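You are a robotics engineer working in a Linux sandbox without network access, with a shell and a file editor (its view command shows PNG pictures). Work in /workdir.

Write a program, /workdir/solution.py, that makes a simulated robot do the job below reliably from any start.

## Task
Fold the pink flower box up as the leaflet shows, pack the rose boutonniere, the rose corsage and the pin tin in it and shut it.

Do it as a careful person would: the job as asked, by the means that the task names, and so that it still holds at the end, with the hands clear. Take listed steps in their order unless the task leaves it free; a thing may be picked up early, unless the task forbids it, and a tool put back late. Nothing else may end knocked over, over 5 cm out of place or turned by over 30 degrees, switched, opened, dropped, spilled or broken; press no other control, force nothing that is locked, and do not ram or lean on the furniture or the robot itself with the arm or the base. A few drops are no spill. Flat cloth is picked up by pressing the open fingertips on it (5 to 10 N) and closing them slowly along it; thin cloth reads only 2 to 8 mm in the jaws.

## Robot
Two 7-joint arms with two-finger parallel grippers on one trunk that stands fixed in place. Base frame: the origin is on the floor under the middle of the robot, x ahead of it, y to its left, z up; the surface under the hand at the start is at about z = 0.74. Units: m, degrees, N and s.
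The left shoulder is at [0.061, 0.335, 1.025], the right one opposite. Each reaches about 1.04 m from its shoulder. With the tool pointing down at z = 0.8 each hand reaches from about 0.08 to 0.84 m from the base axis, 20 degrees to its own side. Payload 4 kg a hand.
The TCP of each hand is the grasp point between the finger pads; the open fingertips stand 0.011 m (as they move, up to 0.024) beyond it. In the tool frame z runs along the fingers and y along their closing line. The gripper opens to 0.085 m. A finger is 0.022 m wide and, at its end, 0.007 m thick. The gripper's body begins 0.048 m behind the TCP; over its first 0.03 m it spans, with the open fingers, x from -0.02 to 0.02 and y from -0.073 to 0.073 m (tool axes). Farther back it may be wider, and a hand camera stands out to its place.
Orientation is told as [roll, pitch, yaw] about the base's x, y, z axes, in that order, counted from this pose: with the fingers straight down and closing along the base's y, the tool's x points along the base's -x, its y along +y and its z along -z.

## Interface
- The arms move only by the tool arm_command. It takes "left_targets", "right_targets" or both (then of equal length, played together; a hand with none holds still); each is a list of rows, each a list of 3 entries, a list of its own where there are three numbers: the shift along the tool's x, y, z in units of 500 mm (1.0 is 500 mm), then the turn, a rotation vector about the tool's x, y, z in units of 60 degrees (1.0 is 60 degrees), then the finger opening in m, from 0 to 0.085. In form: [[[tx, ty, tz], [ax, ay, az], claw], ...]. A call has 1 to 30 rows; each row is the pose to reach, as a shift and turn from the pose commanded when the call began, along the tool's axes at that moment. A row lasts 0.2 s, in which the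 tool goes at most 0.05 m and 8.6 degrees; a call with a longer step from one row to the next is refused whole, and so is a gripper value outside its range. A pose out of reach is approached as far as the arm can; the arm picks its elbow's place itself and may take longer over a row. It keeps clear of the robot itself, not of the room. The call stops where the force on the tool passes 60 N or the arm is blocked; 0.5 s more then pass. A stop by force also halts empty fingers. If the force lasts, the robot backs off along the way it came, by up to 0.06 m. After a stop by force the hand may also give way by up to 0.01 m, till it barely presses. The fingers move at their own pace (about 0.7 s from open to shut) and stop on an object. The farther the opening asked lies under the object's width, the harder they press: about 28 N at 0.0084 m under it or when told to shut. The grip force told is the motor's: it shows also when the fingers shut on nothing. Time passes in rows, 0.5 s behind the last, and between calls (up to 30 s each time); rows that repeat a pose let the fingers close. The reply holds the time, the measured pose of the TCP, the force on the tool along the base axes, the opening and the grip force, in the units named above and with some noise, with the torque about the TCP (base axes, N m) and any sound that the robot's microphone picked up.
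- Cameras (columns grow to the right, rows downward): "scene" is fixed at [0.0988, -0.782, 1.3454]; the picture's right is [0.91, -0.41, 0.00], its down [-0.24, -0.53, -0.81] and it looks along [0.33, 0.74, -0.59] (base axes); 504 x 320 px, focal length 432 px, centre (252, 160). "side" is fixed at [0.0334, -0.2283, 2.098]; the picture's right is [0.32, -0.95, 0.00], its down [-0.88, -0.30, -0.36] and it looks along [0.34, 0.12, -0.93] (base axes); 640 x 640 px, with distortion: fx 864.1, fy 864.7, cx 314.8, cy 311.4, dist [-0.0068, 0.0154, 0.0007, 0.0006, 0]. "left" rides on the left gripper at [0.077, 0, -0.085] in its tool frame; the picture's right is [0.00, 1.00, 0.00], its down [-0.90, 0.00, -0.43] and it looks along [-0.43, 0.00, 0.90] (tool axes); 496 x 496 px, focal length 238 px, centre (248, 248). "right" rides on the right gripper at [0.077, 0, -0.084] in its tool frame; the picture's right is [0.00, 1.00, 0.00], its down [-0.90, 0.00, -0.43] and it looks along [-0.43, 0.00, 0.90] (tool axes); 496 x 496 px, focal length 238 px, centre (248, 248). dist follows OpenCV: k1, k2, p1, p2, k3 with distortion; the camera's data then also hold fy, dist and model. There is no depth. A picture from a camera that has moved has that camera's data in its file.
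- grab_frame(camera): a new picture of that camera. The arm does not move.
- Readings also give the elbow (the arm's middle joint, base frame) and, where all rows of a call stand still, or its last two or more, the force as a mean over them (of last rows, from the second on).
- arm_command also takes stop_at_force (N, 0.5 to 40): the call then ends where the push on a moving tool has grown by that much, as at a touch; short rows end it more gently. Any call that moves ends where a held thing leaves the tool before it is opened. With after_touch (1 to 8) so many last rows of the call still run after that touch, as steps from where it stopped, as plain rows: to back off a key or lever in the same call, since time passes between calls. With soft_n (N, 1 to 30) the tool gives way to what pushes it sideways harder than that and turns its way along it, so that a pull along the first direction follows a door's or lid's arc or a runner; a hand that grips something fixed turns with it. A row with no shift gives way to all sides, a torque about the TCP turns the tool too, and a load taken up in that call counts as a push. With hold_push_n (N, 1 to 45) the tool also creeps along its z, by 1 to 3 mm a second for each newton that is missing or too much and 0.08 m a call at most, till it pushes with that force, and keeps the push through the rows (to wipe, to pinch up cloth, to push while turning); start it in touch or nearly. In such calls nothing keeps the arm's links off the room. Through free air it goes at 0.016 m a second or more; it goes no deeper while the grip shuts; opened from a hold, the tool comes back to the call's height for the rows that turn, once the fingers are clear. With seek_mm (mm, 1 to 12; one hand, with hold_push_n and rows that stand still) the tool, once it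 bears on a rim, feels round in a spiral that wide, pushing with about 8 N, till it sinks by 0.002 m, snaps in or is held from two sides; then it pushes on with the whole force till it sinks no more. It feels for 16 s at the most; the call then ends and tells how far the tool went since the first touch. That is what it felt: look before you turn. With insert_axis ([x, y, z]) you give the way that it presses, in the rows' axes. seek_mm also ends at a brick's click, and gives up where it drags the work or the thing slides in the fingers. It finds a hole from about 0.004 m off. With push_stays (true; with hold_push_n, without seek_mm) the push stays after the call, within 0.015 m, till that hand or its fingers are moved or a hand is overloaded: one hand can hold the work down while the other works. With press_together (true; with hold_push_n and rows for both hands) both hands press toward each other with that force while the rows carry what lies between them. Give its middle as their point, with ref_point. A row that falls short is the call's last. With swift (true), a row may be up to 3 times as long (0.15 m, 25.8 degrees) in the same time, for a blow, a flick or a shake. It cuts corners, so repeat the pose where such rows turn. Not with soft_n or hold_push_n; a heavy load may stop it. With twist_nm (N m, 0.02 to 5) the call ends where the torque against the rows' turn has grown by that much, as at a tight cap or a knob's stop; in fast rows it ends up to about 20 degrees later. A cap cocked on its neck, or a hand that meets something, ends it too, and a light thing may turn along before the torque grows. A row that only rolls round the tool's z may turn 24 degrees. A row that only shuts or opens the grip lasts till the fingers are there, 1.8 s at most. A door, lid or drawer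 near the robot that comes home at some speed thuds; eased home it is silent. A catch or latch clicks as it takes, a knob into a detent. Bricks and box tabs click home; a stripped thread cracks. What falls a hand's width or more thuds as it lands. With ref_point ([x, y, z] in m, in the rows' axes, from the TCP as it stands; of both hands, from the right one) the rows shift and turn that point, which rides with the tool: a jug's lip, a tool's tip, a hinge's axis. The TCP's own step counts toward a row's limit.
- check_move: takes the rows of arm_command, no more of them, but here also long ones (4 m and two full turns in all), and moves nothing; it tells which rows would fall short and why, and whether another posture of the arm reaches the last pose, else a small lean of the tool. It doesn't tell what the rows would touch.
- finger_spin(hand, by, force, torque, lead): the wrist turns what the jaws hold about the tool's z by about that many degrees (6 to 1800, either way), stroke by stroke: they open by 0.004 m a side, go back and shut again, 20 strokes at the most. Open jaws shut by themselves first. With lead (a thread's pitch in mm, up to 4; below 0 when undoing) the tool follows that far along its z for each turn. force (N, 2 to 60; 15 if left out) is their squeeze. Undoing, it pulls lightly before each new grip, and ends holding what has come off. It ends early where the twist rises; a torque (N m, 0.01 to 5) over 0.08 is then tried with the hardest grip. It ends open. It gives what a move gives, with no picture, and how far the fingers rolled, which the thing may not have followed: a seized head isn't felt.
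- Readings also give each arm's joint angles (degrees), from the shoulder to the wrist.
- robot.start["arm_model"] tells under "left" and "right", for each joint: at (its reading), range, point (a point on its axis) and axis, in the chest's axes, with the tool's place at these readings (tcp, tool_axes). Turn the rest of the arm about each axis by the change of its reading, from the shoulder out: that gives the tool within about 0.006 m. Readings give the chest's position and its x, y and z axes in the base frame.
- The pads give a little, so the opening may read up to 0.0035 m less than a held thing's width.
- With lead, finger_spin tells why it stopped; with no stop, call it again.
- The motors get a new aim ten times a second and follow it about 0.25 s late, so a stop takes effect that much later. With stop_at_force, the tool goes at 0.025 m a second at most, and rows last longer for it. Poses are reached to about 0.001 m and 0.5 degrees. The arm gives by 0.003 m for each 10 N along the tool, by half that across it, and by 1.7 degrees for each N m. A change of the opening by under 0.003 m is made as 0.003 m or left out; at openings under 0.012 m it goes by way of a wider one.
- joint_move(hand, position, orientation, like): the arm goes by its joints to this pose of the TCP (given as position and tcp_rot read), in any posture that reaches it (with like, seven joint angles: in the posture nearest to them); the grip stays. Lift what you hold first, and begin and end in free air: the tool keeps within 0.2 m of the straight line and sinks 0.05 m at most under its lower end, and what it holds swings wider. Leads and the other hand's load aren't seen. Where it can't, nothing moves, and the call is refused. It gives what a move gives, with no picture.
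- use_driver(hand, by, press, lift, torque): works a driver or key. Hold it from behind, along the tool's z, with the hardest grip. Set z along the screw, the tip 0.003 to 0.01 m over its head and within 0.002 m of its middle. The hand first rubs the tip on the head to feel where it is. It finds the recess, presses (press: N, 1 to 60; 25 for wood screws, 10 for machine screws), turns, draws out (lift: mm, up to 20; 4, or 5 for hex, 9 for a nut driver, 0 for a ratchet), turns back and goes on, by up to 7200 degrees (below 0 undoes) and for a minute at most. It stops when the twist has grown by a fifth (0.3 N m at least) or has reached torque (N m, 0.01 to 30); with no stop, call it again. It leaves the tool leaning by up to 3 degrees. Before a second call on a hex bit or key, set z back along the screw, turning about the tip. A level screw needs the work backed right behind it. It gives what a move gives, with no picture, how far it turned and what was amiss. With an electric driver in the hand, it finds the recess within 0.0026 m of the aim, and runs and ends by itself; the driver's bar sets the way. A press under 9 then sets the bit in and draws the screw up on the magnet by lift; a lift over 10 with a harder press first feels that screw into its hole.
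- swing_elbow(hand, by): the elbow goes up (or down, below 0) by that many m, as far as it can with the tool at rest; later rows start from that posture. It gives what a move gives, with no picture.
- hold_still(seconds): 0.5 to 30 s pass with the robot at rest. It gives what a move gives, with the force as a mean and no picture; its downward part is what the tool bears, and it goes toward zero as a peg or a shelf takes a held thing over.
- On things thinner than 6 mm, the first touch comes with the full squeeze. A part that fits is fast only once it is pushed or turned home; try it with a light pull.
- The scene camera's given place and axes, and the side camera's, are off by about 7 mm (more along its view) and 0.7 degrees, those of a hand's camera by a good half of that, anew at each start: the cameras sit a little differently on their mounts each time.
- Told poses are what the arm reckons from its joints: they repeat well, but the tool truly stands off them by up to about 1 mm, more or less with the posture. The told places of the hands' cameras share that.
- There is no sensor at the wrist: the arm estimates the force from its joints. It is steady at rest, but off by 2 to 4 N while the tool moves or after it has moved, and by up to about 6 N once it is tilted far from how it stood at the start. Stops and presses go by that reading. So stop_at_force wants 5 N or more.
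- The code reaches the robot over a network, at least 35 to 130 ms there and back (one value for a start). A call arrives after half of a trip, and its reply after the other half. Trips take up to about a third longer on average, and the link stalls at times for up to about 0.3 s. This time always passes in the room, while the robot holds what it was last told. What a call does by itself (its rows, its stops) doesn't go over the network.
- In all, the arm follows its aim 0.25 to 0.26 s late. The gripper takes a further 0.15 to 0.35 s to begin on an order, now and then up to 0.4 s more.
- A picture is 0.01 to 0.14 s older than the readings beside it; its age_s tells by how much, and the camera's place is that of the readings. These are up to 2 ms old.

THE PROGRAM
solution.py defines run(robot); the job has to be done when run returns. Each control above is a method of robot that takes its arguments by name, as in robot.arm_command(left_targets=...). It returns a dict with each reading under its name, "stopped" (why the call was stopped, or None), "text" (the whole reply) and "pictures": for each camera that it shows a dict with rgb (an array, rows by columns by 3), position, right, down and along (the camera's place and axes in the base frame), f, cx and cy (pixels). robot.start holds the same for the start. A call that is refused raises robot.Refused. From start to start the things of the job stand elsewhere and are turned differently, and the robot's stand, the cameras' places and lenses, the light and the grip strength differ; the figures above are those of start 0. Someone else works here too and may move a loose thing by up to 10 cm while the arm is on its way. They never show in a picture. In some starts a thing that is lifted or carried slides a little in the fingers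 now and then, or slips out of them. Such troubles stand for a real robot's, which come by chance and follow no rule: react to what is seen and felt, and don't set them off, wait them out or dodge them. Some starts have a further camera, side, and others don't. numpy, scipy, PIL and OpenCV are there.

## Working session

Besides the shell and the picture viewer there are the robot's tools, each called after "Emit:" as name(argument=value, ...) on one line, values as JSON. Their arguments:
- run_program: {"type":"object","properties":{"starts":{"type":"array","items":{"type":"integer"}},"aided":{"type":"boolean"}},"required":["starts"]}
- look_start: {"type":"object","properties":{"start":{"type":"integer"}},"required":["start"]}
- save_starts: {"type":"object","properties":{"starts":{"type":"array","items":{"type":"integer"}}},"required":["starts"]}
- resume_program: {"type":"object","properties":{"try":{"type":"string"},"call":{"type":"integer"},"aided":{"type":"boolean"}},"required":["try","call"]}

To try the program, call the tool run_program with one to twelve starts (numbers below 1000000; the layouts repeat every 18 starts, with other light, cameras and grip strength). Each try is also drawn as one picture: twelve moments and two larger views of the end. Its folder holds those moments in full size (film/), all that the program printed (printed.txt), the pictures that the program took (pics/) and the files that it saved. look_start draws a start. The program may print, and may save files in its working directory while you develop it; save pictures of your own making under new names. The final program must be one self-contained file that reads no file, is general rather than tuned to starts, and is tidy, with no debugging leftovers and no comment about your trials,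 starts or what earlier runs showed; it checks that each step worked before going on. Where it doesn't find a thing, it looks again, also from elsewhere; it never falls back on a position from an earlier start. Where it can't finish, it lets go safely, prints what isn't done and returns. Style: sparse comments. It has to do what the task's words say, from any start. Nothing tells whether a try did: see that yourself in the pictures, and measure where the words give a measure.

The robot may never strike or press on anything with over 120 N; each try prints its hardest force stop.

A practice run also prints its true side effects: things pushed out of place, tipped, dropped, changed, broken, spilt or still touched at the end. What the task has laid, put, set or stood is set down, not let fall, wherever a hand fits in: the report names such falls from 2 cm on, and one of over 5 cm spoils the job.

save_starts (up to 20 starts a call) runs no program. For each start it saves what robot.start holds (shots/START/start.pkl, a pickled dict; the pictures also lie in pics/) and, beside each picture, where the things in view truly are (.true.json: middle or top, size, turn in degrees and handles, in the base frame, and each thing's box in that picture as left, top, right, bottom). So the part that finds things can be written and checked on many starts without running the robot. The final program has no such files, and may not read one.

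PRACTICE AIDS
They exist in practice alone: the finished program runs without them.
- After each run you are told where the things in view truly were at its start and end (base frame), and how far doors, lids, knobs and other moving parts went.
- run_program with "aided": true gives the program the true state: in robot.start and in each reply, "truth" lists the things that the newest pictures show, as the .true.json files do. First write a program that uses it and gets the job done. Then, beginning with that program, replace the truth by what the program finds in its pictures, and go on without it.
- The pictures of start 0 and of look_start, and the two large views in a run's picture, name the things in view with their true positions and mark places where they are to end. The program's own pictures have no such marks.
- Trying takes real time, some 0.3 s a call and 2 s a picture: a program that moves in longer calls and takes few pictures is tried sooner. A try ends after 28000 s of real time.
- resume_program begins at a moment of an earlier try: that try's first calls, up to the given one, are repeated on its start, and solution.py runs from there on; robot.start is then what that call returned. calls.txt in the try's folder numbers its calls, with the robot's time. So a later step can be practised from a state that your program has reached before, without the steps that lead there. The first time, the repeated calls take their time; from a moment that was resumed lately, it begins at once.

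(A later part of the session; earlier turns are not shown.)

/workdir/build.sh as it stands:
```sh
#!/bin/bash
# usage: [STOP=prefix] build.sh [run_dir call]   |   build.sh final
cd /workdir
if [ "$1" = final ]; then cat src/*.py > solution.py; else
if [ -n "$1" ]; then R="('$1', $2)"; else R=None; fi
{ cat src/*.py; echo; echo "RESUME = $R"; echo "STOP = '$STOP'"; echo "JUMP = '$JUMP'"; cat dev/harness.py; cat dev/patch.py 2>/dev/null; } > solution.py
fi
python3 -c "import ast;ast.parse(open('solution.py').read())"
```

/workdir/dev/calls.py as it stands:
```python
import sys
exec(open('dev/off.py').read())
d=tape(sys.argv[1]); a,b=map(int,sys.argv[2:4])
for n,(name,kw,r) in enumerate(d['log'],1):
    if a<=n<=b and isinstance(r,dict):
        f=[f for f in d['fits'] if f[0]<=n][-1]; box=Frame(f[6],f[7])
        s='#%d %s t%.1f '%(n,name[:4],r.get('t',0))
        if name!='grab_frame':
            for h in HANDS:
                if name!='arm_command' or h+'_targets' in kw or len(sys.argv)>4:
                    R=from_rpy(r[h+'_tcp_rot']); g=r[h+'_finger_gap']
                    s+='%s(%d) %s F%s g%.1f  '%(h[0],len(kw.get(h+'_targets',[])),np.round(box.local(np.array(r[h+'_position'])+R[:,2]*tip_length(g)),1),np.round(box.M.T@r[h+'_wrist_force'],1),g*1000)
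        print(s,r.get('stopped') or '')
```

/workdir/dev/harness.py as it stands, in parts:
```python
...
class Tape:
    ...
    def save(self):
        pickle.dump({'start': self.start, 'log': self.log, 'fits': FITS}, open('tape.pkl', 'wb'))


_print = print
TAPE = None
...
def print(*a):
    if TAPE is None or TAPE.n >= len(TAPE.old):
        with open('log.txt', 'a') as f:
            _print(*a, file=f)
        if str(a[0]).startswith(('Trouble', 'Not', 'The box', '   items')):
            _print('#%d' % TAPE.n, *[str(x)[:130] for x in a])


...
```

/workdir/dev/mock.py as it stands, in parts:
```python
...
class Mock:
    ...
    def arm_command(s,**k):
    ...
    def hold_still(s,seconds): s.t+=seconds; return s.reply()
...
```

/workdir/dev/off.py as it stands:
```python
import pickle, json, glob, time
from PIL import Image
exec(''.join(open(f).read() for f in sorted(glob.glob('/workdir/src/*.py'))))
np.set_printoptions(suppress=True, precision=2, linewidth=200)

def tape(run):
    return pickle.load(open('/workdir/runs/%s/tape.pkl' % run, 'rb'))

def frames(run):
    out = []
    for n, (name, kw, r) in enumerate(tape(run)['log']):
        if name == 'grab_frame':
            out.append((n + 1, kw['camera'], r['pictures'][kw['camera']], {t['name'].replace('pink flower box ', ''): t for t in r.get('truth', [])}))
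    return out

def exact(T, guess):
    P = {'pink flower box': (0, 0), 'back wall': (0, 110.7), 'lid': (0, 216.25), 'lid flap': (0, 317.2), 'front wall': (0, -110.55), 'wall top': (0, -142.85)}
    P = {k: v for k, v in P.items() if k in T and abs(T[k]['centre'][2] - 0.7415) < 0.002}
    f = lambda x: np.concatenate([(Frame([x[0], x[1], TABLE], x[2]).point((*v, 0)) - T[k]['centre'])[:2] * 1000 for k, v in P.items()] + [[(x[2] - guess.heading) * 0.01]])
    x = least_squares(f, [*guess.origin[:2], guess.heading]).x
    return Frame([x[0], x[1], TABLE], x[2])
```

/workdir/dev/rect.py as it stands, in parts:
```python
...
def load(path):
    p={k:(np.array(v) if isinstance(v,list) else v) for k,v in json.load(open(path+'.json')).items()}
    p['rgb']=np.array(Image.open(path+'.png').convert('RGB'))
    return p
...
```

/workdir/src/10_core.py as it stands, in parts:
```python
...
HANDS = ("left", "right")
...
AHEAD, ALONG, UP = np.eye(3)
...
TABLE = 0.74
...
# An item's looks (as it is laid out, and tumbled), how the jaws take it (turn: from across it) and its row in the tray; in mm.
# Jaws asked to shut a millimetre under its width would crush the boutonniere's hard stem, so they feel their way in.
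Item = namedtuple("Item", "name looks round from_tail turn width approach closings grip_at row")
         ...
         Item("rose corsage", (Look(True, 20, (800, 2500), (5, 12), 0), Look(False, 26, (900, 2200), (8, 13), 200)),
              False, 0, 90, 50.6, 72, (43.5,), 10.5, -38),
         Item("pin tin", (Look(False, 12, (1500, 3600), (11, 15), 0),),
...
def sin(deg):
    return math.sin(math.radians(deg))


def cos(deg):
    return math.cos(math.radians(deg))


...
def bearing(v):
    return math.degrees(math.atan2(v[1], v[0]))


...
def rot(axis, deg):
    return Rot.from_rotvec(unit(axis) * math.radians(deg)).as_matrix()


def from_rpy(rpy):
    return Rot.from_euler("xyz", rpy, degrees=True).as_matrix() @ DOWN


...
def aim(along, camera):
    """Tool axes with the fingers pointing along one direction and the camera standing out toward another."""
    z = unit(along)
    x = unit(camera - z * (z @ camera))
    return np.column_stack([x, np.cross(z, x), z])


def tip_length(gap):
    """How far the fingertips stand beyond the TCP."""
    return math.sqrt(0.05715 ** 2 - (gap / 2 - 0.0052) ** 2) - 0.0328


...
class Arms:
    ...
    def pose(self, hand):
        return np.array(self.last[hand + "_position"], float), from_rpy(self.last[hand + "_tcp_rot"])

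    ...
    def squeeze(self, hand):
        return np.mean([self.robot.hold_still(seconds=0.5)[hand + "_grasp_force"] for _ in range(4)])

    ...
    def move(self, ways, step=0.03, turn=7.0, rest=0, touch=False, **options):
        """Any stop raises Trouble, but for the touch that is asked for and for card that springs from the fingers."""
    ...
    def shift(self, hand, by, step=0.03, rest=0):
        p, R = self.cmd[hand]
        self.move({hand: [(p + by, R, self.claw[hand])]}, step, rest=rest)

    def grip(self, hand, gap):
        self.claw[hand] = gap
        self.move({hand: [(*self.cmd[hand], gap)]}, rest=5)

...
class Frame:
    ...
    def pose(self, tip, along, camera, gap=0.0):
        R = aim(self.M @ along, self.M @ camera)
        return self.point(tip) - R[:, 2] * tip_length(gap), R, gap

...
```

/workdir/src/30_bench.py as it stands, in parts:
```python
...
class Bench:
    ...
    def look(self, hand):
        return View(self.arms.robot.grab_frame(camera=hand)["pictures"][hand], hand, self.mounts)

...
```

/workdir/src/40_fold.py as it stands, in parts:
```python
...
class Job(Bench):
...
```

Emit:
resume_program(try="078_start220", call=455, aided=false)

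```text
start 220: the program ran to its end; ended at 931 s after 93 calls; force stops 0; side effects: corsage broken; picture: runs/085_start220/film.png
truly, at the start (base frame, m): pink flower box middle [0.4, -0.045, 0.741], turned -1.0 degrees; rose boutonniere middle [0.478, -0.348, 0.753], turned 6.0 degrees; pink flower box inside top [0.4, -0.044, 0.743], turned -1.0 degrees; rose corsage middle [0.573, 0.391, 0.755], turned 154.0 degrees; pin tin middle [0.27, -0.434, 0.75], turned -97.0 degrees; flower box leaflet middle [0.719, 0.076, 0.873], turned -93.0 degrees; pink flower box right front ear middle [0.513, -0.156, 0.741], turned to -0.0 degrees (shut 90.0, open 0.0); pink flower box inner wall middle [0.396, -0.22, 0.741], turned to -0.0 degrees (shut 90.0, open 0.0); pink flower box right back ear middle [0.518, 0.059, 0.741], turned to 0.0 degrees (shut 90.0, open 0.0); pink flower box wall top middle [0.397, -0.188, 0.741], turned to -0.0 degrees (shut 90.0, open 0.0); pink flower box right side middle [0.516, -0.048, 0.741], turned to -0.0 degrees (shut 90.0, open 0.0); pink flower box right lid wing middle [0.51, 0.172, 0.741], turned to 0.0 degrees (shut 90.0, open 0.0); pink flower box back wall middle [0.403, 0.065, 0.741], turned to -0.0 degrees (shut 90.0, open 0.0); pink flower box front wall middle [0.397, -0.156, 0.741], turned to -0.0 degrees (shut 90.0, open 0.0); pink flower box lid middle [0.406, 0.171, 0.741], turned to 0.0 degrees (shut 90.0, open 0.0); pink flower box left back ear middle [0.288, 0.065, 0.741], turned to 0.0 degrees (shut 90.0, open 0.0)
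truly, at the end (base frame, m): pink flower box middle [0.4, -0.003, 0.741], turned -5.0 degrees; rose boutonniere middle [0.418, -0.005, 0.756], turned -5.0 degrees; pink flower box inside top [0.4, -0.001, 0.743], turned -5.0 degrees; rose corsage middle [0.572, 0.394, 0.755], turned 158.0 degrees; pin tin middle [0.27, -0.434, 0.75], turned -97.0 degrees; pink flower box lid flap middle [0.422, 0.235, 0.9], turned to 62.8 degrees (shut 90.0, open 0.0); pink flower box right lid wing middle [0.497, 0.162, 0.847], turned to 91.9 degrees (shut 90.0, open 0.0); pink flower box lid middle [0.417, 0.182, 0.827], turned to 0.0 degrees (shut 90.0, open 0.0); pink flower box left lid wing middle [0.335, 0.178, 0.847], turned to 92.0 degrees (shut 90.0, open 0.0); pink flower box back wall middle [0.409, 0.101, 0.76], turned to 39.5 degrees (shut 90.0, open 0.0); pink flower box right back ear middle [0.464, 0.072, 0.771], turned to 85.3 degrees (shut 90.0, open 0.0); flower box leaflet middle [0.719, 0.076, 0.873], turned -93.0 degrees; pink flower box left back ear middle [0.35, 0.082, 0.771], turned to 86.0 degrees (shut 90.0, open 0.0); pink flower box wall top middle [0.392, -0.081, 0.8], turned to 81.3 degrees (shut 90.0, open 0.0); pink flower box right side middle [0.486, -0.011, 0.771], turned to 89.1 degrees (shut 90.0, open 0.0); pink flower box front wall middle [0.392, -0.085, 0.771], turned to 89.6 degrees (shut 90.0, open 0.0)
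truly, parts that move: pink flower box right front ear turns from 90 (shut) to 0 (open) degrees: -0 at the start, -0 to -0 on the way, -0 at the end; pink flower box inner wall turns from 90 (shut) to 0 (open) degrees: -0 at the start, -0 to -0 on the way, -0 at the end; pink flower box right back ear turns from 90 (shut) to 0 (open) degrees: 0 at the start, 0 to 85.3 on the way, 85.3 at the end; pink flower box wall top turns from 90 (shut) to 0 (open) degrees: -0 at the start, -0 to 81.3 on the way, 81.3 at the end; pink flower box right side turns from 90 (shut) to 0 (open) degrees: -0 at the start, -0 to 89.1 on the way, 89.1 at the end; pink flower box right lid wing turns from 90 (shut) to 0 (open) degrees: 0 at the start, 0 to 91.9 on the way, 91.9 at the end; pink flower box back wall turns from 90 (shut) to 0 (open) degrees: -0 at the start, -0 to 39.5 on the way, 39.5 at the end; pink flower box front wall turns from 90 (shut) to 0 (open) degrees: -0 at the start, -0 to 89.6 on the way, 89.6 at the end
c41.0 41.2/1.2 z2.1 F3  s1.3 40.9/0.1 z59.9 F-1  41.2/0.6 z2.3 F1
c40.5 40.9/2.3 z0.9 F-2  s2.1 40.9/1.9 z60.2 F-0  40.9/2.1 z1.9 F-0
c40.0 40.3/0.1 z0.8 F-0 ! s0.0 40.3/0.1 z60.5 F0  40.3/0.1 z1.9 F-1
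c39.5 39.5/0.1 z0.9 F-1  s0.1 39.5/0.1 z59.9 F-1  39.5/0.2 z1.8 F-1
c39.0 39.5/0.1 z1.1 F-1  s0.1 39.5/0.1 z60.1 F-0  39.5/0.0 z2.0 F1
c38.0 38.9/0.7 z0.9 F0  s0.4 38.9/0.3 z59.4 F-1  38.9/0.4 z1.7 F-2
c37.0 37.5/2.9 z0.6 F-2  s2.7 37.5/2.2 z59.7 F-0  37.5/2.2 z1.0 F-1
c36.0 36.7/4.7 z0.1 F0  s5.0 36.7/5.3 z59.4 F-0  36.7/4.6 z1.8 F1
c35.0 37.5/0.1 z1.0 F0 ! s0.2 34.7/0.1 z59.5 F-0  34.7/0.2 z2.0 F1
```

```bash
cd /workdir && cat > dev/patch.py <<'E'


_close_on = Job.close_on
CYCLES, NEED = 10, 2.0


def close_on(self, hand, item):
    if 'corsage' not in item.name:
        return _close_on(self, hand, item)
    A, rng = self.arms, np.random.default_rng(1)
    p0, R0 = A.cmd[hand]
    def tr():
        return '%.1f/%.1f' % (A.gap(hand) * 1000, A.last[hand + '_grasp_force'])
    for k in range(CYCLES):
        d = rng.uniform(-1, 1, 4) * (3, 3, 1, 6) * (k > 0)
        p, R = p0 + R0 @ d[:3] / 1000, rot(UP, d[3]) @ R0
        A.move({hand: [(p, R, 0.072)]}, rest=1)
        out = [str(np.round(d))]
        for gap in np.arange(52.5, 44, -0.75):
            A.last = A.robot.arm_command(**{hand + '_targets': [[[0, 0, 0], [0, 0, 0], gap / 1000]] * 3})
            A.claw[hand] = gap / 1000
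            s = np.mean([A.last[hand + '_grasp_force'], A.robot.hold_still(seconds=0.5)[hand + '_grasp_force']])
            if s > 0.5 or A.last['stopped']:
                out.append('c%.1f:%.1f/%.1f%s' % (gap, A.gap(hand) * 1000, s, '!' * bool(A.last['stopped'])))
            if s > NEED:
                break
            A.last = A.robot.arm_command(**{hand + '_targets': [[[0, 0, 0], [0, 0, 0], gap / 1000 + 0.004]]})
        n = TAPE.n
        A.move({hand: [(p + 0.1 * UP, R, gap / 1000)]}, rest=2)
        out += ['up', tr(), '!' * (TAPE.n - n - 1)]
        A.move({hand: [(p + 0.001 * UP, R, gap / 1000)]}, rest=2)
        out += [tr()]
        A.grip(hand, 0.072)
        _print(*out)
    A.shift(hand, 0.05 * UP)
    raise SystemExit


Job.close_on = close_on
E
./build.sh 078_start220 455
```

```text
(no output)
```

Emit:
resume_program(try="078_start220", call=455, aided=false)

```text
start 220: the program ran to its end; ended at 1218 s after 299 calls; force stops 0; side effects: corsage broken; picture: runs/086_start220/film.png
truly, at the start (base frame, m): pink flower box middle [0.4, -0.045, 0.741], turned -1.0 degrees; rose boutonniere middle [0.478, -0.348, 0.753], turned 6.0 degrees; pink flower box inside top [0.4, -0.044, 0.743], turned -1.0 degrees; rose corsage middle [0.573, 0.391, 0.755], turned 154.0 degrees; pin tin middle [0.27, -0.434, 0.75], turned -97.0 degrees; flower box leaflet middle [0.719, 0.076, 0.873], turned -93.0 degrees; pink flower box right front ear middle [0.513, -0.156, 0.741], turned to -0.0 degrees (shut 90.0, open 0.0); pink flower box inner wall middle [0.396, -0.22, 0.741], turned to -0.0 degrees (shut 90.0, open 0.0); pink flower box right back ear middle [0.518, 0.059, 0.741], turned to 0.0 degrees (shut 90.0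, open 0.0); pink flower box wall top middle [0.397, -0.188, 0.741], turned to -0.0 degrees (shut 90.0, open 0.0); pink flower box right side middle [0.516, -0.048, 0.741], turned to -0.0 degrees (shut 90.0, open 0.0); pink flower box right lid wing middle [0.51, 0.172, 0.741], turned to 0.0 degrees (shut 90.0, open 0.0); pink flower box back wall middle [0.403, 0.065, 0.741], turned to -0.0 degrees (shut 90.0, open 0.0); pink flower box front wall middle [0.397, -0.156, 0.741], turned to -0.0 degrees (shut 90.0, open 0.0); pink flower box lid middle [0.406, 0.171, 0.741], turned to 0.0 degrees (shut 90.0, open 0.0); pink flower box left back ear middle [0.288, 0.065, 0.741], turned to 0.0 degrees (shut 90.0, open 0.0)
truly, at the end (base frame, m): pink flower box middle [0.4, -0.003, 0.741], turned -5.0 degrees; rose boutonniere middle [0.418, -0.005, 0.756], turned -5.0 degrees; pink flower box inside top [0.4, -0.001, 0.743], turned -5.0 degrees; rose corsage middle [0.574, 0.391, 0.755], turned 176.0 degrees; pin tin middle [0.27, -0.434, 0.75], turned -97.0 degrees; pink flower box lid flap middle [0.422, 0.235, 0.9], turned to 62.8 degrees (shut 90.0, open 0.0); pink flower box right lid wing middle [0.497, 0.162, 0.847], turned to 91.9 degrees (shut 90.0, open 0.0); pink flower box lid middle [0.417, 0.182, 0.827], turned to 0.0 degrees (shut 90.0, open 0.0); pink flower box left lid wing middle [0.335, 0.178, 0.847], turned to 92.0 degrees (shut 90.0, open 0.0); pink flower box back wall middle [0.409, 0.101, 0.76], turned to 39.5 degrees (shut 90.0, open 0.0); pink flower box right back ear middle [0.464, 0.072, 0.771], turned to 85.3 degrees (shut 90.0, open 0.0); flower box leaflet middle [0.719, 0.076, 0.873], turned -93.0 degrees; pink flower box left back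 ear middle [0.35, 0.082, 0.771], turned to 86.0 degrees (shut 90.0, open 0.0); pink flower box wall top middle [0.392, -0.081, 0.8], turned to 81.3 degrees (shut 90.0, open 0.0); pink flower box right side middle [0.486, -0.011, 0.771], turned to 89.1 degrees (shut 90.0, open 0.0); pink flower box front wall middle [0.392, -0.085, 0.771], turned to 89.6 degrees (shut 90.0, open 0.0)
truly, parts that move: pink flower box right front ear turns from 90 (shut) to 0 (open) degrees: -0 at the start, -0 to -0 on the way, -0 at the end; pink flower box inner wall turns from 90 (shut) to 0 (open) degrees: -0 at the start, -0 to -0 on the way, -0 at the end; pink flower box right back ear turns from 90 (shut) to 0 (open) degrees: 0 at the start, 0 to 85.3 on the way, 85.3 at the end; pink flower box wall top turns from 90 (shut) to 0 (open) degrees: -0 at the start, -0 to 81.3 on the way, 81.3 at the end; pink flower box right side turns from 90 (shut) to 0 (open) degrees: -0 at the start, -0 to 89.1 on the way, 89.1 at the end; pink flower box right lid wing turns from 90 (shut) to 0 (open) degrees: 0 at the start, 0 to 91.9 on the way, 91.9 at the end; pink flower box back wall turns from 90 (shut) to 0 (open) degrees: -0 at the start, -0 to 39.5 on the way, 39.5 at the end; pink flower box front wall turns from 90 (shut) to 0 (open) degrees: -0 at the start, -0 to 89.6 on the way, 89.6 at the end
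[ 0.  0. -0.  0.] c49.5:49.3/3.5 up 49.3/3.5  49.3/3.2
[-1. -0.  1. -1.] c49.5:50.1/1.0 c48.8:49.6/1.8 c48.0:48.7/4.2 up 48.7/3.9  48.7/3.7
[ 0. -3.  1.  0.] c50.2:50.4/0.9 c49.5:50.1/1.6 c48.8:49.6/2.1 up 49.6/1.7  49.6/2.2
[-1.  2. -0. -1.] c49.5:49.6/0.8 c48.8:49.6/1.6 c48.0:49.3/2.1 up 49.3/2.8  49.3/2.1
[-2. -1. -1. -3.] c48.8:49.3/0.9 c48.0:48.7/1.6 c47.2:47.9/4.7 up 47.6/3.8  47.6/3.4
[ 2. -1. -0.  6.] c50.2:50.4/0.8 c49.5:50.1/1.6 c48.8:49.6/2.0 c48.0:48.7/4.0 up 48.7/3.9  48.7/3.8
[ 3.  1.  0. -3.] c48.8:49.3/0.7 c48.0:48.7/1.0 c47.2:47.9/0.1! c45.8:46.5/0.9 c45.0:48.7/0.1! up 44.8/0.0  44.8/0.2
[-2.  3.  0. -5.] up 44.8/0.0  44.8/0.1
[1. 2. 0. 5.] c45.0:45.1/0.6 c44.2:45.1/1.7 up 44.8/0.0  44.8/0.3
[-3.  0. -0. -5.] up 44.8/0.0  44.8/0.1
```

```bash
cd /workdir && ls shots | tr '\n' ' '; python3 - <<'E'
exec(open('/workdir/dev/off.py').read())
import os,glob,json
yaw={}
for s in os.listdir('shots'):
    for f in glob.glob('shots/%s/**/*.true.json'%s,recursive=True):
        d=json.load(open(f))
        for t in (d if isinstance(d,list) else d.get('things',d)):
            if t['name']=='rose corsage': yaw[int(s)%18]=(t['yaw'],t['centre'],t['size'])
print()
for run in sorted(os.listdir('runs')):
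    if run[:3] not in ('073','077','078'): continue
    try: t=tape(run); L=open('/workdir/runs/%s/log.txt'%run).read().split('\n')
    except Exception: continue
    a=[int(l.split()[0][1:]) for l in L if l.startswith('#') and 'packing the rose corsage' in l]
    if not a: continue
    for n,(name,kw,r) in enumerate(t['log'],1):
        if n>a[0] and name=='arm_command':
            h=[h for h in HANDS if kw.get(h+'_targets') and abs(kw[h+'_targets'][-1][2]-0.0435)<1e-5]
            if h:
                h=h[0]; R=from_rpy(r[h+'_tcp_rot']); y,c,size=yaw[int(run.split('start')[1])%18]
                p=np.array(r[h+'_position'])+R[:,2]*0.021
                ax=np.array([cos(y),sin(y),0]); d=(p-c)*1000
                print(run,h[0],'mis %.1f'%((bearing(R[:,1])-y+90)%180-90),'off %.1f %.1f'%(d@ax,d@np.cross(UP,ax)),'lean %.0f %.0f'%(np.degrees(R[2,0]),np.degrees(R[2,1])),'%.1f/%.1f'%(r[h+'_finger_gap']*1000,r[h+'_grasp_force']),size)
                break
E
```

```text
0 1 10 11 12 13 14 15 16 17 2 3 4 5 6 7 8 9 
073_start201 l mis -3.7 off 0.2 -0.2 lean 0 0 47.6/10.0 [0.09, 0.046, 0.029]
073_start202 l mis -4.7 off 0.8 1.6 lean -0 0 46.0/9.1 [0.09, 0.046, 0.029]
073_start203 l mis -4.4 off -1.0 0.6 lean 0 0 47.5/10.5 [0.09, 0.046, 0.029]
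073_start204 l mis -4.0 off 0.3 0.2 lean 0 0 47.2/11.6 [0.09, 0.046, 0.029]
073_start205 l mis -4.1 off 2.0 2.0 lean -0 -0 48.0/6.9 [0.09, 0.046, 0.029]
073_start206 l mis -4.1 off -0.2 0.7 lean -0 -0 47.6/10.7 [0.09, 0.046, 0.029]
077_start207 l mis 10.6 off 4.9 -2.4 lean -0 0 47.5/9.1 [0.09, 0.046, 0.029]
077_start209 l mis -4.8 off -0.3 1.2 lean -0 0 47.9/8.8 [0.09, 0.046, 0.029]
077_start210 l mis -2.8 off 0.7 -0.2 lean 0 -0 47.6/9.9 [0.09, 0.046, 0.029]
077_start211 l mis -3.2 off -1.2 -0.9 lean 0 0 46.3/12.6 [0.09, 0.046, 0.029]
077_start213 l mis -10.2 off 13.3 79.2 lean -0 -0 47.6/10.8 [0.09, 0.046, 0.029]
077_start214 l mis -3.3 off -0.1 0.4 lean -0 0 46.7/12.0 [0.09, 0.046, 0.029]
077_start215 l mis -4.2 off -0.3 0.9 lean -0 -0 47.4/12.0 [0.09, 0.046, 0.029]
077_start221 l mis -4.8 off 0.5 1.2 lean 0 0 47.1/10.9 [0.09, 0.046, 0.029]
077_start222 l mis -4.5 off 1.7 1.7 lean -0 -0 47.1/10.9 [0.09, 0.046, 0.029]
077_start223 l mis -4.8 off -1.1 2.9 lean -0 0 47.6/11.0 [0.09, 0.046, 0.029]
078_start216 l mis -4.2 off 1.5 2.4 lean -0 -0 47.3/10.7 [0.09, 0.046, 0.029]
078_start217 l mis -3.7 off -1.4 -0.3 lean -0 -0 46.6/10.1 [0.09, 0.046, 0.029]
078_start218 l mis -2.5 off -2.6 -1.6 lean 0 0 47.2/11.8 [0.09, 0.046, 0.029]
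078_start219 l mis -3.3 off 0.8 -0.1 lean 0 0 47.6/9.8 [0.09, 0.046, 0.029]
078_start220 l mis -5.0 off -1.1 -1.1 lean -0 -0 52.9/0.9 [0.09, 0.046, 0.029]
078_start224 l mis -3.9 off -0.4 -0.1 lean -0 -0 47.3/11.7 [0.09, 0.046, 0.029]
078_start226 l mis -3.8 off -1.3 2.9 lean 0 0 46.9/10.3 [0.09, 0.046, 0.029]
078_start230 l mis -4.3 off -0.1 1.9 lean -0 -0 47.5/10.7 [0.09, 0.046, 0.029]
078_start231 l mis -4.9 off -1.6 -0.7 lean 6 0 46.9/10.7 [0.09, 0.046, 0.029]
078_start232 l mis -3.2 off 1.0 -0.9 lean -0 0 47.2/12.3 [0.09, 0.046, 0.029]
078_start239 l mis 13.0 off -29.4 84.3 lean -0 -0 47.6/10.2 [0.09, 0.046, 0.029]
078_start241 l mis 7.1 off 17.8 -95.6 lean -0 0 47.6/10.0 [0.09, 0.046, 0.029]
```

```bash
cd /workdir && cat > dev/patch.py <<'E'


_close_on = Job.close_on
PLAN = [(43.5, None)] * 24 + [(43.5, m) for m in (3, -3, 5, -5, 7, -7, 10, -10, 13, -13)]


def close_on(self, hand, item):
    if 'corsage' not in item.name:
        return _close_on(self, hand, item)
    A, rng = self.arms, np.random.default_rng(1)
    p0, R0 = A.cmd[hand]
    out, bad = [], 0
    for k, (cmd, mis) in enumerate(PLAN):
        self.look(hand)
        T = TAPE.T[item.name]
        d = rng.uniform(-1, 1, 4) * (2, 2, 0.7, 1.5)
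        mis = d[3] if mis is None else mis
        R = rot(UP, (T['yaw'] + mis - bearing(R0[:, 1]) + 90) % 180 - 90) @ R0
        p = np.r_[T['centre'][:2], p0[2]] + R @ d[:3] / 1000
        A.move({hand: [(p, R, 0.072)]}, rest=1)
        A.last = A.robot.arm_command(**{hand + '_targets': [[[0, 0, 0], [0, 0, 0], cmd / 1000]] * 6})
        g, f = A.gap(hand) * 1000, A.last[hand + '_grasp_force']
        out.append('y%.0f m%.0f %.1f/%.1f%s |' % (T['yaw'], mis, g, f, '!' * bool(A.last['stopped'])))
        if A.last['stopped']:
            A.cmd = {h: A.pose(h) for h in HANDS}
        A.last = A.robot.arm_command(**{hand + '_targets': [[[0, 0, 0], [0, 0, 0], 0.072]]})
        if f < 3:
            break
    _print(*out)
    raise SystemExit


Job.close_on = close_on
E
./build.sh 078_start220 455
```

```text
(no output)
```

Emit:
resume_program(try="078_start220", call=455, aided=true)

```text
start 220: the program ran to its end; ended at 836 s after 24 calls; force stops 0; side effects: corsage broken; picture: runs/087_start220/film.png
truly, at the start (base frame, m): pink flower box middle [0.4, -0.045, 0.741], turned -1.0 degrees; rose boutonniere middle [0.478, -0.348, 0.753], turned 6.0 degrees; pink flower box inside top [0.4, -0.044, 0.743], turned -1.0 degrees; rose corsage middle [0.573, 0.391, 0.755], turned 154.0 degrees; pin tin middle [0.27, -0.434, 0.75], turned -97.0 degrees; flower box leaflet middle [0.719, 0.076, 0.873], turned -93.0 degrees; pink flower box right front ear middle [0.513, -0.156, 0.741], turned to -0.0 degrees (shut 90.0, open 0.0); pink flower box inner wall middle [0.396, -0.22, 0.741], turned to -0.0 degrees (shut 90.0, open 0.0); pink flower box right back ear middle [0.518, 0.059, 0.741], turned to 0.0 degrees (shut 90.0, open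 0.0); pink flower box wall top middle [0.397, -0.188, 0.741], turned to -0.0 degrees (shut 90.0, open 0.0); pink flower box right side middle [0.516, -0.048, 0.741], turned to -0.0 degrees (shut 90.0, open 0.0); pink flower box right lid wing middle [0.51, 0.172, 0.741], turned to 0.0 degrees (shut 90.0, open 0.0); pink flower box back wall middle [0.403, 0.065, 0.741], turned to -0.0 degrees (shut 90.0, open 0.0); pink flower box front wall middle [0.397, -0.156, 0.741], turned to -0.0 degrees (shut 90.0, open 0.0); pink flower box lid middle [0.406, 0.171, 0.741], turned to 0.0 degrees (shut 90.0, open 0.0); pink flower box left back ear middle [0.288, 0.065, 0.741], turned to 0.0 degrees (shut 90.0, open 0.0)
truly, at the end (base frame, m): pink flower box middle [0.4, -0.003, 0.741], turned -5.0 degrees; rose boutonniere middle [0.418, -0.005, 0.756], turned -5.0 degrees; pink flower box inside top [0.4, -0.001, 0.743], turned -5.0 degrees; rose corsage middle [0.577, 0.39, 0.755], turned 153.0 degrees; pin tin middle [0.27, -0.434, 0.75], turned -97.0 degrees; pink flower box right lid wing middle [0.497, 0.162, 0.847], turned to 91.9 degrees (shut 90.0, open 0.0); pink flower box lid flap middle [0.422, 0.235, 0.9], turned to 62.8 degrees (shut 90.0, open 0.0); pink flower box lid middle [0.417, 0.182, 0.827], turned to 0.0 degrees (shut 90.0, open 0.0); pink flower box left lid wing middle [0.335, 0.178, 0.847], turned to 92.0 degrees (shut 90.0, open 0.0); pink flower box back wall middle [0.409, 0.101, 0.76], turned to 39.5 degrees (shut 90.0, open 0.0); pink flower box right back ear middle [0.464, 0.072, 0.771], turned to 85.3 degrees (shut 90.0, open 0.0); flower box leaflet middle [0.719, 0.076, 0.873], turned -93.0 degrees; pink flower box left back ear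 middle [0.35, 0.082, 0.771], turned to 86.0 degrees (shut 90.0, open 0.0); pink flower box wall top middle [0.392, -0.081, 0.8], turned to 81.3 degrees (shut 90.0, open 0.0); pink flower box right side middle [0.486, -0.011, 0.771], turned to 89.1 degrees (shut 90.0, open 0.0); pink flower box front wall middle [0.392, -0.085, 0.771], turned to 89.6 degrees (shut 90.0, open 0.0)
truly, parts that move: pink flower box right front ear turns from 90 (shut) to 0 (open) degrees: -0 at the start, -0 to -0 on the way, -0 at the end; pink flower box inner wall turns from 90 (shut) to 0 (open) degrees: -0 at the start, -0 to -0 on the way, -0 at the end; pink flower box right back ear turns from 90 (shut) to 0 (open) degrees: 0 at the start, 0 to 85.3 on the way, 85.3 at the end; pink flower box wall top turns from 90 (shut) to 0 (open) degrees: -0 at the start, -0 to 81.3 on the way, 81.3 at the end; pink flower box right side turns from 90 (shut) to 0 (open) degrees: -0 at the start, -0 to 89.1 on the way, 89.1 at the end; pink flower box right lid wing turns from 90 (shut) to 0 (open) degrees: 0 at the start, 0 to 91.9 on the way, 91.9 at the end; pink flower box back wall turns from 90 (shut) to 0 (open) degrees: -0 at the start, -0 to 39.5 on the way, 39.5 at the end; pink flower box front wall turns from 90 (shut) to 0 (open) degrees: -0 at the start, -0 to 89.6 on the way, 89.6 at the end
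y154 m1 46.5/10.3 | y154 m-0 45.9/9.3 | y154 m0 45.9/10.0 | y153 m-0 45.9/9.6 | y154 m-1 46.5/8.7 | y154 m1 44.5/2.1! |
```

```bash
cd /workdir && sed -i 's/^PLAN = .*/PLAN = [(40.5, None)] * 20 + [(40 - 0.5 * k, None) for k in range(20)]/' dev/patch.py && sed -i "s/'y%.0f m%.0f %.1f\/%.1f%s |' % (T\['yaw'\], mis,/'c%.1f %.1f\/%.1f%s |' % (cmd,/" dev/patch.py && grep -n "out.append" dev/patch.py && ./build.sh 078_start220 455
```

```text
23:        out.append('c%.1f %.1f/%.1f%s |' % (cmd, g, f, '!' * bool(A.last['stopped'])))
```

Emit:
resume_program(try="078_start220", call=455, aided=true)

```text
start 220: the program ran to its end; ended at 1011 s after 160 calls; force stops 0; side effects: corsage broken; picture: runs/088_start220/film.png
truly, at the start (base frame, m): pink flower box middle [0.4, -0.045, 0.741], turned -1.0 degrees; rose boutonniere middle [0.478, -0.348, 0.753], turned 6.0 degrees; pink flower box inside top [0.4, -0.044, 0.743], turned -1.0 degrees; rose corsage middle [0.573, 0.391, 0.755], turned 154.0 degrees; pin tin middle [0.27, -0.434, 0.75], turned -97.0 degrees; flower box leaflet middle [0.719, 0.076, 0.873], turned -93.0 degrees; pink flower box right front ear middle [0.513, -0.156, 0.741], turned to -0.0 degrees (shut 90.0, open 0.0); pink flower box inner wall middle [0.396, -0.22, 0.741], turned to -0.0 degrees (shut 90.0, open 0.0); pink flower box right back ear middle [0.518, 0.059, 0.741], turned to 0.0 degrees (shut 90.0, open 0.0); pink flower box wall top middle [0.397, -0.188, 0.741], turned to -0.0 degrees (shut 90.0, open 0.0); pink flower box right side middle [0.516, -0.048, 0.741], turned to -0.0 degrees (shut 90.0, open 0.0); pink flower box right lid wing middle [0.51, 0.172, 0.741], turned to 0.0 degrees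 (shut 90.0, open 0.0); pink flower box back wall middle [0.403, 0.065, 0.741], turned to -0.0 degrees (shut 90.0, open 0.0); pink flower box front wall middle [0.397, -0.156, 0.741], turned to -0.0 degrees (shut 90.0, open 0.0); pink flower box lid middle [0.406, 0.171, 0.741], turned to 0.0 degrees (shut 90.0, open 0.0); pink flower box left back ear middle [0.288, 0.065, 0.741], turned to 0.0 degrees (shut 90.0, open 0.0)
truly, at the end (base frame, m): pink flower box middle [0.4, -0.003, 0.741], turned -5.0 degrees; rose boutonniere middle [0.418, -0.005, 0.756], turned -5.0 degrees; pink flower box inside top [0.4, -0.001, 0.743], turned -5.0 degrees; rose corsage middle [0.606, 0.377, 0.755], turned 153.0 degrees; pin tin middle [0.27, -0.434, 0.75], turned -97.0 degrees; pink flower box right lid wing middle [0.497, 0.162, 0.847], turned to 91.9 degrees (shut 90.0, open 0.0); pink flower box lid flap middle [0.422, 0.235, 0.9], turned to 62.8 degrees (shut 90.0, open 0.0); pink flower box lid middle [0.417, 0.182, 0.827], turned to 0.0 degrees (shut 90.0, open 0.0); flower box leaflet middle [0.719, 0.076, 0.873], turned -93.0 degrees; pink flower box right back ear middle [0.464, 0.072, 0.771], turned to 85.3 degrees (shut 90.0, open 0.0); pink flower box back wall middle [0.409, 0.101, 0.76], turned to 39.5 degrees (shut 90.0, open 0.0); pink flower box left lid wing middle [0.335, 0.178, 0.847], turned to 92.0 degrees (shut 90.0, open 0.0); pink flower box left back ear middle [0.35, 0.082, 0.771], turned to 86.0 degrees (shut 90.0, open 0.0); pink flower box wall top middle [0.392, -0.081, 0.8], turned to 81.3 degrees (shut 90.0, open 0.0); pink flower box right side middle [0.486, -0.011, 0.771], turned to 89.1 degrees (shut 90.0, open 0.0); pink flower box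 front wall middle [0.392, -0.085, 0.771], turned to 89.6 degrees (shut 90.0, open 0.0)
truly, parts that move: pink flower box right front ear turns from 90 (shut) to 0 (open) degrees: -0 at the start, -0 to -0 on the way, -0 at the end; pink flower box inner wall turns from 90 (shut) to 0 (open) degrees: -0 at the start, -0 to -0 on the way, -0 at the end; pink flower box right back ear turns from 90 (shut) to 0 (open) degrees: 0 at the start, 0 to 85.3 on the way, 85.3 at the end; pink flower box wall top turns from 90 (shut) to 0 (open) degrees: -0 at the start, -0 to 81.3 on the way, 81.3 at the end; pink flower box right side turns from 90 (shut) to 0 (open) degrees: -0 at the start, -0 to 89.1 on the way, 89.1 at the end; pink flower box right lid wing turns from 90 (shut) to 0 (open) degrees: 0 at the start, 0 to 91.9 on the way, 91.9 at the end; pink flower box back wall turns from 90 (shut) to 0 (open) degrees: -0 at the start, -0 to 39.5 on the way, 39.5 at the end; pink flower box front wall turns from 90 (shut) to 0 (open) degrees: -0 at the start, -0 to 89.6 on the way, 89.6 at the end
c40.5 43.7/11.5 | c40.5 43.7/9.8 | c40.5 43.7/10.1 | c40.5 43.1/11.0 | c40.5 43.1/10.1 | c40.5 43.1/10.6 | c40.5 43.7/9.1 | c40.5 43.7/9.7 | c40.5 43.1/9.2 | c40.5 43.1/9.0 | c40.5 43.1/11.9 | c40.5 43.7/9.2 | c40.5 43.1/9.5 | c40.5 43.7/9.5 | c40.5 43.1/9.8 | c40.5 43.1/11.6 | c40.5 43.7/9.4 | c40.5 43.7/9.3 | c40.5 43.7/9.8 | c40.5 43.1/9.2 | c40.0 43.1/10.0 | c39.5 42.8/10.8 | c39.0 42.0/11.1 | c38.5 41.7/11.8 | c38.0 41.7/13.0 | c37.5 41.2/15.8 | c37.0 40.9/16.9 | c36.5 40.3/14.8 | c36.0 40.0/15.0 | c35.5 39.5/17.2 | c35.0 38.9/17.7 | c34.5 38.9/17.9 | c34.0 38.4/19.4 | c33.5 38.1/19.5 | c33.0 37.5/18.1 | c32.5 37.5/19.8 | c32.0 36.4/19.6 | c31.5 36.4/18.3 | c31.0 35.3/19.9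 | c30.5 35.3/18.1 |
```

```bash
cd /workdir && python3 - <<'E'
exec(open('/workdir/dev/off.py').read())
for run in ('087_start220','088_start220'):
    t=tape(run); prev=None; ims=[]
    for n,(name,kw,r) in enumerate(t['log'],1):
        if n>455 and name=='grab_frame':
            T=[x for x in r['truth'] if 'corsage' in x['name']][0]
            ims.append(cv2.resize(np.asarray(r['pictures'][kw['camera']]['rgb'])[250:370,158:338].astype(np.uint8),(360,240),interpolation=cv2.INTER_CUBIC))
            s={k:v for k,v in T.items() if k not in('centre','box','yaw','name')}
            if s!=prev: print(run,n,s)
            prev=s
    if run[:3]=='088': Image.fromarray(np.vstack([np.hstack([ims[i] for i in row]) for row in ((0,1,2,10),(20,25,30,39))])).save('/tmp/b.png')
E
```

```text
087_start220 456 {'size': [0.09, 0.046, 0.029], 'tilt': 0, 'foot_top_z': [0.74, 0.769]}
088_start220 456 {'size': [0.09, 0.046, 0.029], 'tilt': 0, 'foot_top_z': [0.74, 0.769]}
```

View /tmp/b.png

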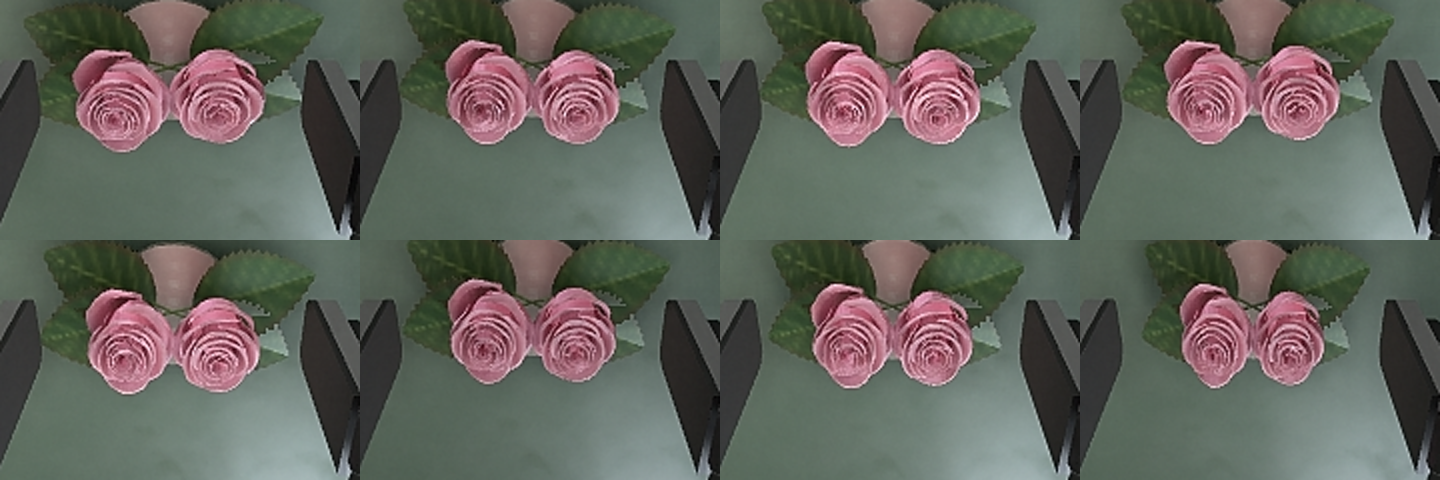

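```bash
cd /workdir && python3 - <<'E'
p='src/10_core.py'
s=open(p).read()
s=s.replace("False, 0, 90, 50.6, 72, (43.5,), 10.5, -38),","False, 0, 94, 50.6, 72, np.r_[53:51:-0.6, 50.9:46:-0.3], 10.5, -38),")
s=s.replace("# Jaws asked to shut a millimetre under its width would crush the boutonniere's hard stem, so they feel their way in.","# Jaws asked to shut more than a millimetre under a flower's width may crush it, so they feel their way in.")
open(p,'w').write(s)
E
cat > dev/patch.py <<'E'


_close_on = Job.close_on


def close_on(self, hand, item):
    if 'corsage' not in item.name:
        return _close_on(self, hand, item)
    A, rng = self.arms, np.random.default_rng(1)
    p0, R0 = A.cmd[hand]
    R0 = from_rpy(A.last[hand + '_tcp_rot'])
    R0 = aim(-UP, R0[:, 0])
    for k in range(14):
        self.look(hand)
        T = TAPE.T[item.name]
        d = rng.uniform(-1, 1, 4) * (2.5, 2.5, 0.7, 2.5)
        R = rot(UP, (T['yaw'] + d[3] - bearing(R0[:, 1]) + 90) % 180 - 90) @ R0
        p = p0 + R @ d[:3] / 1000
        A.move({hand: [(p, R, 0.072)]}, rest=1)
        n = TAPE.n
        ok = _close_on(self, hand, item._replace(closings=item.closings[4:]))
        out = ['y%.0f' % T['yaw'], ok, 'c%.1f g%.1f' % (A.claw[hand] * 1000, A.gap(hand) * 1000), 's%.1f' % np.mean([r[hand + '_grasp_force'] for _, _, r in TAPE.log[-4:]])]
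        A.move({hand: [(p + 0.1 * UP, R, A.claw[hand]), (p + 0.1 * UP + 0.05 * AHEAD, rot(UP, 20) @ R, A.claw[hand]), (p + 0.1 * UP, R, A.claw[hand])]}, step=0.045, turn=8.4, rest=1)
        out += ['up s%.1f' % A.squeeze(hand)]
        A.move({hand: [(p + 0.0015 * UP, R, A.claw[hand])]}, rest=2)
        A.grip(hand, 0.072)
        _print(*out, '!' * sum(bool(r.get('stopped')) for _, _, r in TAPE.log[n:]))
        if not ok:
            break
    self.look(hand)
    raise SystemExit


Job.close_on = close_on
E
sed -i 's/False, 0, 94, 50.6/False, 0, 90, 50.6/' src/10_core.py; ./build.sh 078_start220 455; sed -i 's/False, 0, 90, 50.6/False, 0, 94, 50.6/' src/10_core.py
```

```text
(no output)
```

Emit:
resume_program(try="078_start220", call=455, aided=true)

```text
start 220: the program ran to its end; ended at 1553 s after 533 calls; force stops 0; side effects: none; picture: runs/089_start220/film.png
truly, at the start (base frame, m): pink flower box middle [0.4, -0.045, 0.741], turned -1.0 degrees; rose boutonniere middle [0.478, -0.348, 0.753], turned 6.0 degrees; pink flower box inside top [0.4, -0.044, 0.743], turned -1.0 degrees; rose corsage middle [0.573, 0.391, 0.755], turned 154.0 degrees; pin tin middle [0.27, -0.434, 0.75], turned -97.0 degrees; flower box leaflet middle [0.719, 0.076, 0.873], turned -93.0 degrees; pink flower box right front ear middle [0.513, -0.156, 0.741], turned to -0.0 degrees (shut 90.0, open 0.0); pink flower box inner wall middle [0.396, -0.22, 0.741], turned to -0.0 degrees (shut 90.0, open 0.0); pink flower box right back ear middle [0.518, 0.059, 0.741], turned to 0.0 degrees (shut 90.0, open 0.0); pink flower box wall top middle [0.397, -0.188, 0.741], turned to -0.0 degrees (shut 90.0, open 0.0); pink flower box right side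 middle [0.516, -0.048, 0.741], turned to -0.0 degrees (shut 90.0, open 0.0); pink flower box right lid wing middle [0.51, 0.172, 0.741], turned to 0.0 degrees (shut 90.0, open 0.0); pink flower box back wall middle [0.403, 0.065, 0.741], turned to -0.0 degrees (shut 90.0, open 0.0); pink flower box front wall middle [0.397, -0.156, 0.741], turned to -0.0 degrees (shut 90.0, open 0.0); pink flower box lid middle [0.406, 0.171, 0.741], turned to 0.0 degrees (shut 90.0, open 0.0); pink flower box left back ear middle [0.288, 0.065, 0.741], turned to 0.0 degrees (shut 90.0, open 0.0)
truly, at the end (base frame, m): pink flower box middle [0.4, -0.003, 0.741], turned -5.0 degrees; rose boutonniere middle [0.418, -0.005, 0.756], turned -5.0 degrees; pink flower box inside top [0.4, -0.001, 0.743], turned -5.0 degrees; rose corsage middle [0.574, 0.388, 0.755], turned 155.0 degrees; pin tin middle [0.27, -0.434, 0.75], turned -97.0 degrees; pink flower box right lid wing middle [0.497, 0.162, 0.847], turned to 91.9 degrees (shut 90.0, open 0.0); pink flower box lid flap middle [0.422, 0.235, 0.9], turned to 62.8 degrees (shut 90.0, open 0.0); pink flower box lid middle [0.417, 0.182, 0.827], turned to 0.0 degrees (shut 90.0, open 0.0); pink flower box left lid wing middle [0.335, 0.178, 0.847], turned to 92.0 degrees (shut 90.0, open 0.0); pink flower box back wall middle [0.409, 0.101, 0.76], turned to 39.5 degrees (shut 90.0, open 0.0); pink flower box right back ear middle [0.464, 0.072, 0.771], turned to 85.3 degrees (shut 90.0, open 0.0); flower box leaflet middle [0.719, 0.076, 0.873], turned -93.0 degrees; pink flower box left back ear middle [0.35, 0.082, 0.771], turned to 86.0 degrees (shut 90.0, open 0.0); pink flower box wall top middle [0.392, -0.081, 0.8], turned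 to 81.3 degrees (shut 90.0, open 0.0); pink flower box right side middle [0.486, -0.011, 0.771], turned to 89.1 degrees (shut 90.0, open 0.0); pink flower box front wall middle [0.392, -0.085, 0.771], turned to 89.6 degrees (shut 90.0, open 0.0)
truly, parts that move: pink flower box right front ear turns from 90 (shut) to 0 (open) degrees: -0 at the start, -0 to -0 on the way, -0 at the end; pink flower box inner wall turns from 90 (shut) to 0 (open) degrees: -0 at the start, -0 to -0 on the way, -0 at the end; pink flower box right back ear turns from 90 (shut) to 0 (open) degrees: 0 at the start, 0 to 85.3 on the way, 85.3 at the end; pink flower box wall top turns from 90 (shut) to 0 (open) degrees: -0 at the start, -0 to 81.3 on the way, 81.3 at the end; pink flower box right side turns from 90 (shut) to 0 (open) degrees: -0 at the start, -0 to 89.1 on the way, 89.1 at the end; pink flower box right lid wing turns from 90 (shut) to 0 (open) degrees: 0 at the start, 0 to 91.9 on the way, 91.9 at the end; pink flower box back wall turns from 90 (shut) to 0 (open) degrees: -0 at the start, -0 to 39.5 on the way, 39.5 at the end; pink flower box front wall turns from 90 (shut) to 0 (open) degrees: -0 at the start, -0 to 89.6 on the way, 89.6 at the end
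y154 True c49.4 g50.1 s1.4 up s1.2 
y153 True c49.7 g50.1 s1.6 up s1.4 
y153 True c49.7 g50.4 s1.5 up s1.2 
y153 True c49.7 g50.4 s1.2 up s1.2 
y154 True c49.7 g50.4 s1.6 up s1.3 
y154 True c49.7 g50.1 s1.3 up s1.2 
y154 True c49.7 g50.1 s1.8 up s1.4 
y154 True c49.1 g50.1 s1.7 up s1.7 
y155 True c50.0 g50.4 s1.2 up s1.5 
y155 True c49.7 g50.4 s1.6 up s1.5 
y155 True c49.7 g50.1 s1.3 up s1.2 
y156 True c49.7 g50.1 s1.3 up s1.5 
y155 True c50.3 g50.4 s1.1 up s0.7 
y155 True c49.7 g50.4 s1.2 up s1.2
```

```bash
cd /workdir && rm dev/patch.py && cp -r src old/src_j && cat dev/c.sh; python3 - <<'E'
exec(open('/workdir/dev/off.py').read())
import os
for run in sorted(os.listdir('runs')):
    if run[:3] not in ('073','077','078'): continue
    try: t=tape(run); L=open('/workdir/runs/%s/log.txt'%run).read().split('\n')
    except Exception: continue
    marks=[(int(l.split()[0][1:]),l.split(None,2)[2]) for l in L if l.startswith('#') and ' t=' in l]
    tr=[l for l in L if l.startswith('Trouble')]
    out=[]
    for (a,name),(b,_) in zip(marks,marks[1:]):
        if not name.startswith(('folding a side','folding a lid','folding the lid','raising')): continue
        zs=[]
        for n in range(a,b):
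            nm,kw,r=t['log'][n]
            if nm!='arm_command' or not isinstance(r,dict): continue
            for h in HANDS:
                if kw.get(h+'_targets'):
                    R=from_rpy(r[h+'_tcp_rot']); p=np.array(r[h+'_position'])+R[:,2]*tip_length(0)
                    zs.append((p[2]-TABLE)*1000)
        k=int(np.argmin(zs))
        if zs[k]<-2.5: out.append(name.split()[-2 if 'side' in name else -1]+':'+','.join('%.1f'%z for z in [z for z in zs if z<3.5][-7:]))
    if out: print(run,*out,[x[11:30] for x in tr])
E
```

```text
#!/bin/bash
python3 /workdir/dev/calls.py "$@" | grep -v grab | sed 's/arm_ t[0-9.]* //; s/g0.0//g; s/  */ /g; s/\[ /[/g' | cut -c1-140
073_start201 side:-4.0,-3.9,-0.5,-0.8,-0.6,-0.6,-0.7 wing:-4.2,-4.3,-1.0,-0.7,-1.4,-1.4,-1.4 ['packing the pin tin']
073_start203 wing:-4.3,-1.1,-0.9,-0.7,-0.7,-0.7,-0.8 []
073_start204 side:-4.0,-4.0,-3.8,-0.7,-0.7,-0.6,-0.5 wing:-3.9,-5.3,-1.6,-1.4,-0.9,-0.9,-0.9 ['folding a side up: ', 'folding a side up: ']
077_start208 side:-4.6,-4.5,-4.2,-1.0,-1.0,-1.1,-1.0 wing:-2.1,-3.1,-3.5,-3.2,-3.2,-3.6,-3.7 ['standing the box on', 'standing the box on', 'standing the box on', 'standing the box on']
077_start209 side:-4.3,-4.1,-1.1,-0.7,-0.6,-0.7,-0.7 wing:-3.9,-4.6,-1.4,-1.2,-0.6,-0.7,-0.7 []
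077_start213 side:-4.0,-4.0,-4.5,-1.3,-1.2,-1.1,-1.1 wing:-3.5,-4.0,-1.0,-0.6,-0.1,-0.1,0.1 ['packing the rose co']
077_start214 side:-4.2,-4.2,-5.1,-0.9,-0.6,-0.6,-0.5 wing:-3.7,-3.8,-3.6,-0.5,-0.3,-0.4,-0.7 []
077_start215 side:-4.3,-4.3,-4.0,-0.9,-0.2,-0.6,-0.6 wing:-3.8,-5.1,-1.0,-0.8,-1.3,-1.5,-1.5 []
077_start221 wing:-5.1,-5.0,-5.0,-1.9,-1.6,-1.3,-1.3 []
077_start222 side:-4.0,-3.9,-4.9,-1.3,-1.1,-0.7,-0.8 []
078_start217 side:-4.4,-4.4,-4.0,-0.7,-0.5,-0.3,-0.3 wing:-3.6,-4.2,-0.8,-0.2,-0.2,-0.2,-0.1 []
078_start218 side:-4.0,-4.1,-4.7,-1.7,-0.8,-0.9,-1.0 wing:-4.4,-4.8,-1.5,-1.6,-1.7,-1.7,-1.5 []
078_start219 side:-4.1,-4.0,-3.8,-0.8,-0.9,-1.2,-1.2 wing:-4.0,-4.7,-1.1,-1.2,-1.1,-1.1,-1.1 []
078_start226 side:-4.2,-4.2,-4.3,-0.9,-0.9,-0.7,-0.7 wing:-4.1,-4.2,-4.0,-1.0,-0.9,-0.8,-1.0 []
078_start231 side:-4.2,-4.2,-4.1,-1.2,-0.5,-0.7,-0.7 wing:-3.5,-3.4,-3.6,-3.4,-3.3,-3.4,-3.4 []
078_start232 side:-4.2,-4.2,-3.9,-0.8,-0.5,-1.3,-1.3 wing:-4.2,-4.3,-4.1,-0.7,-1.2,-1.2,-1.8 ['folding a lid wing:']
078_start239 wing:-4.0,-4.2,-0.9,-1.0,-1.1,-1.2,-1.2 ['packing the rose co']
```

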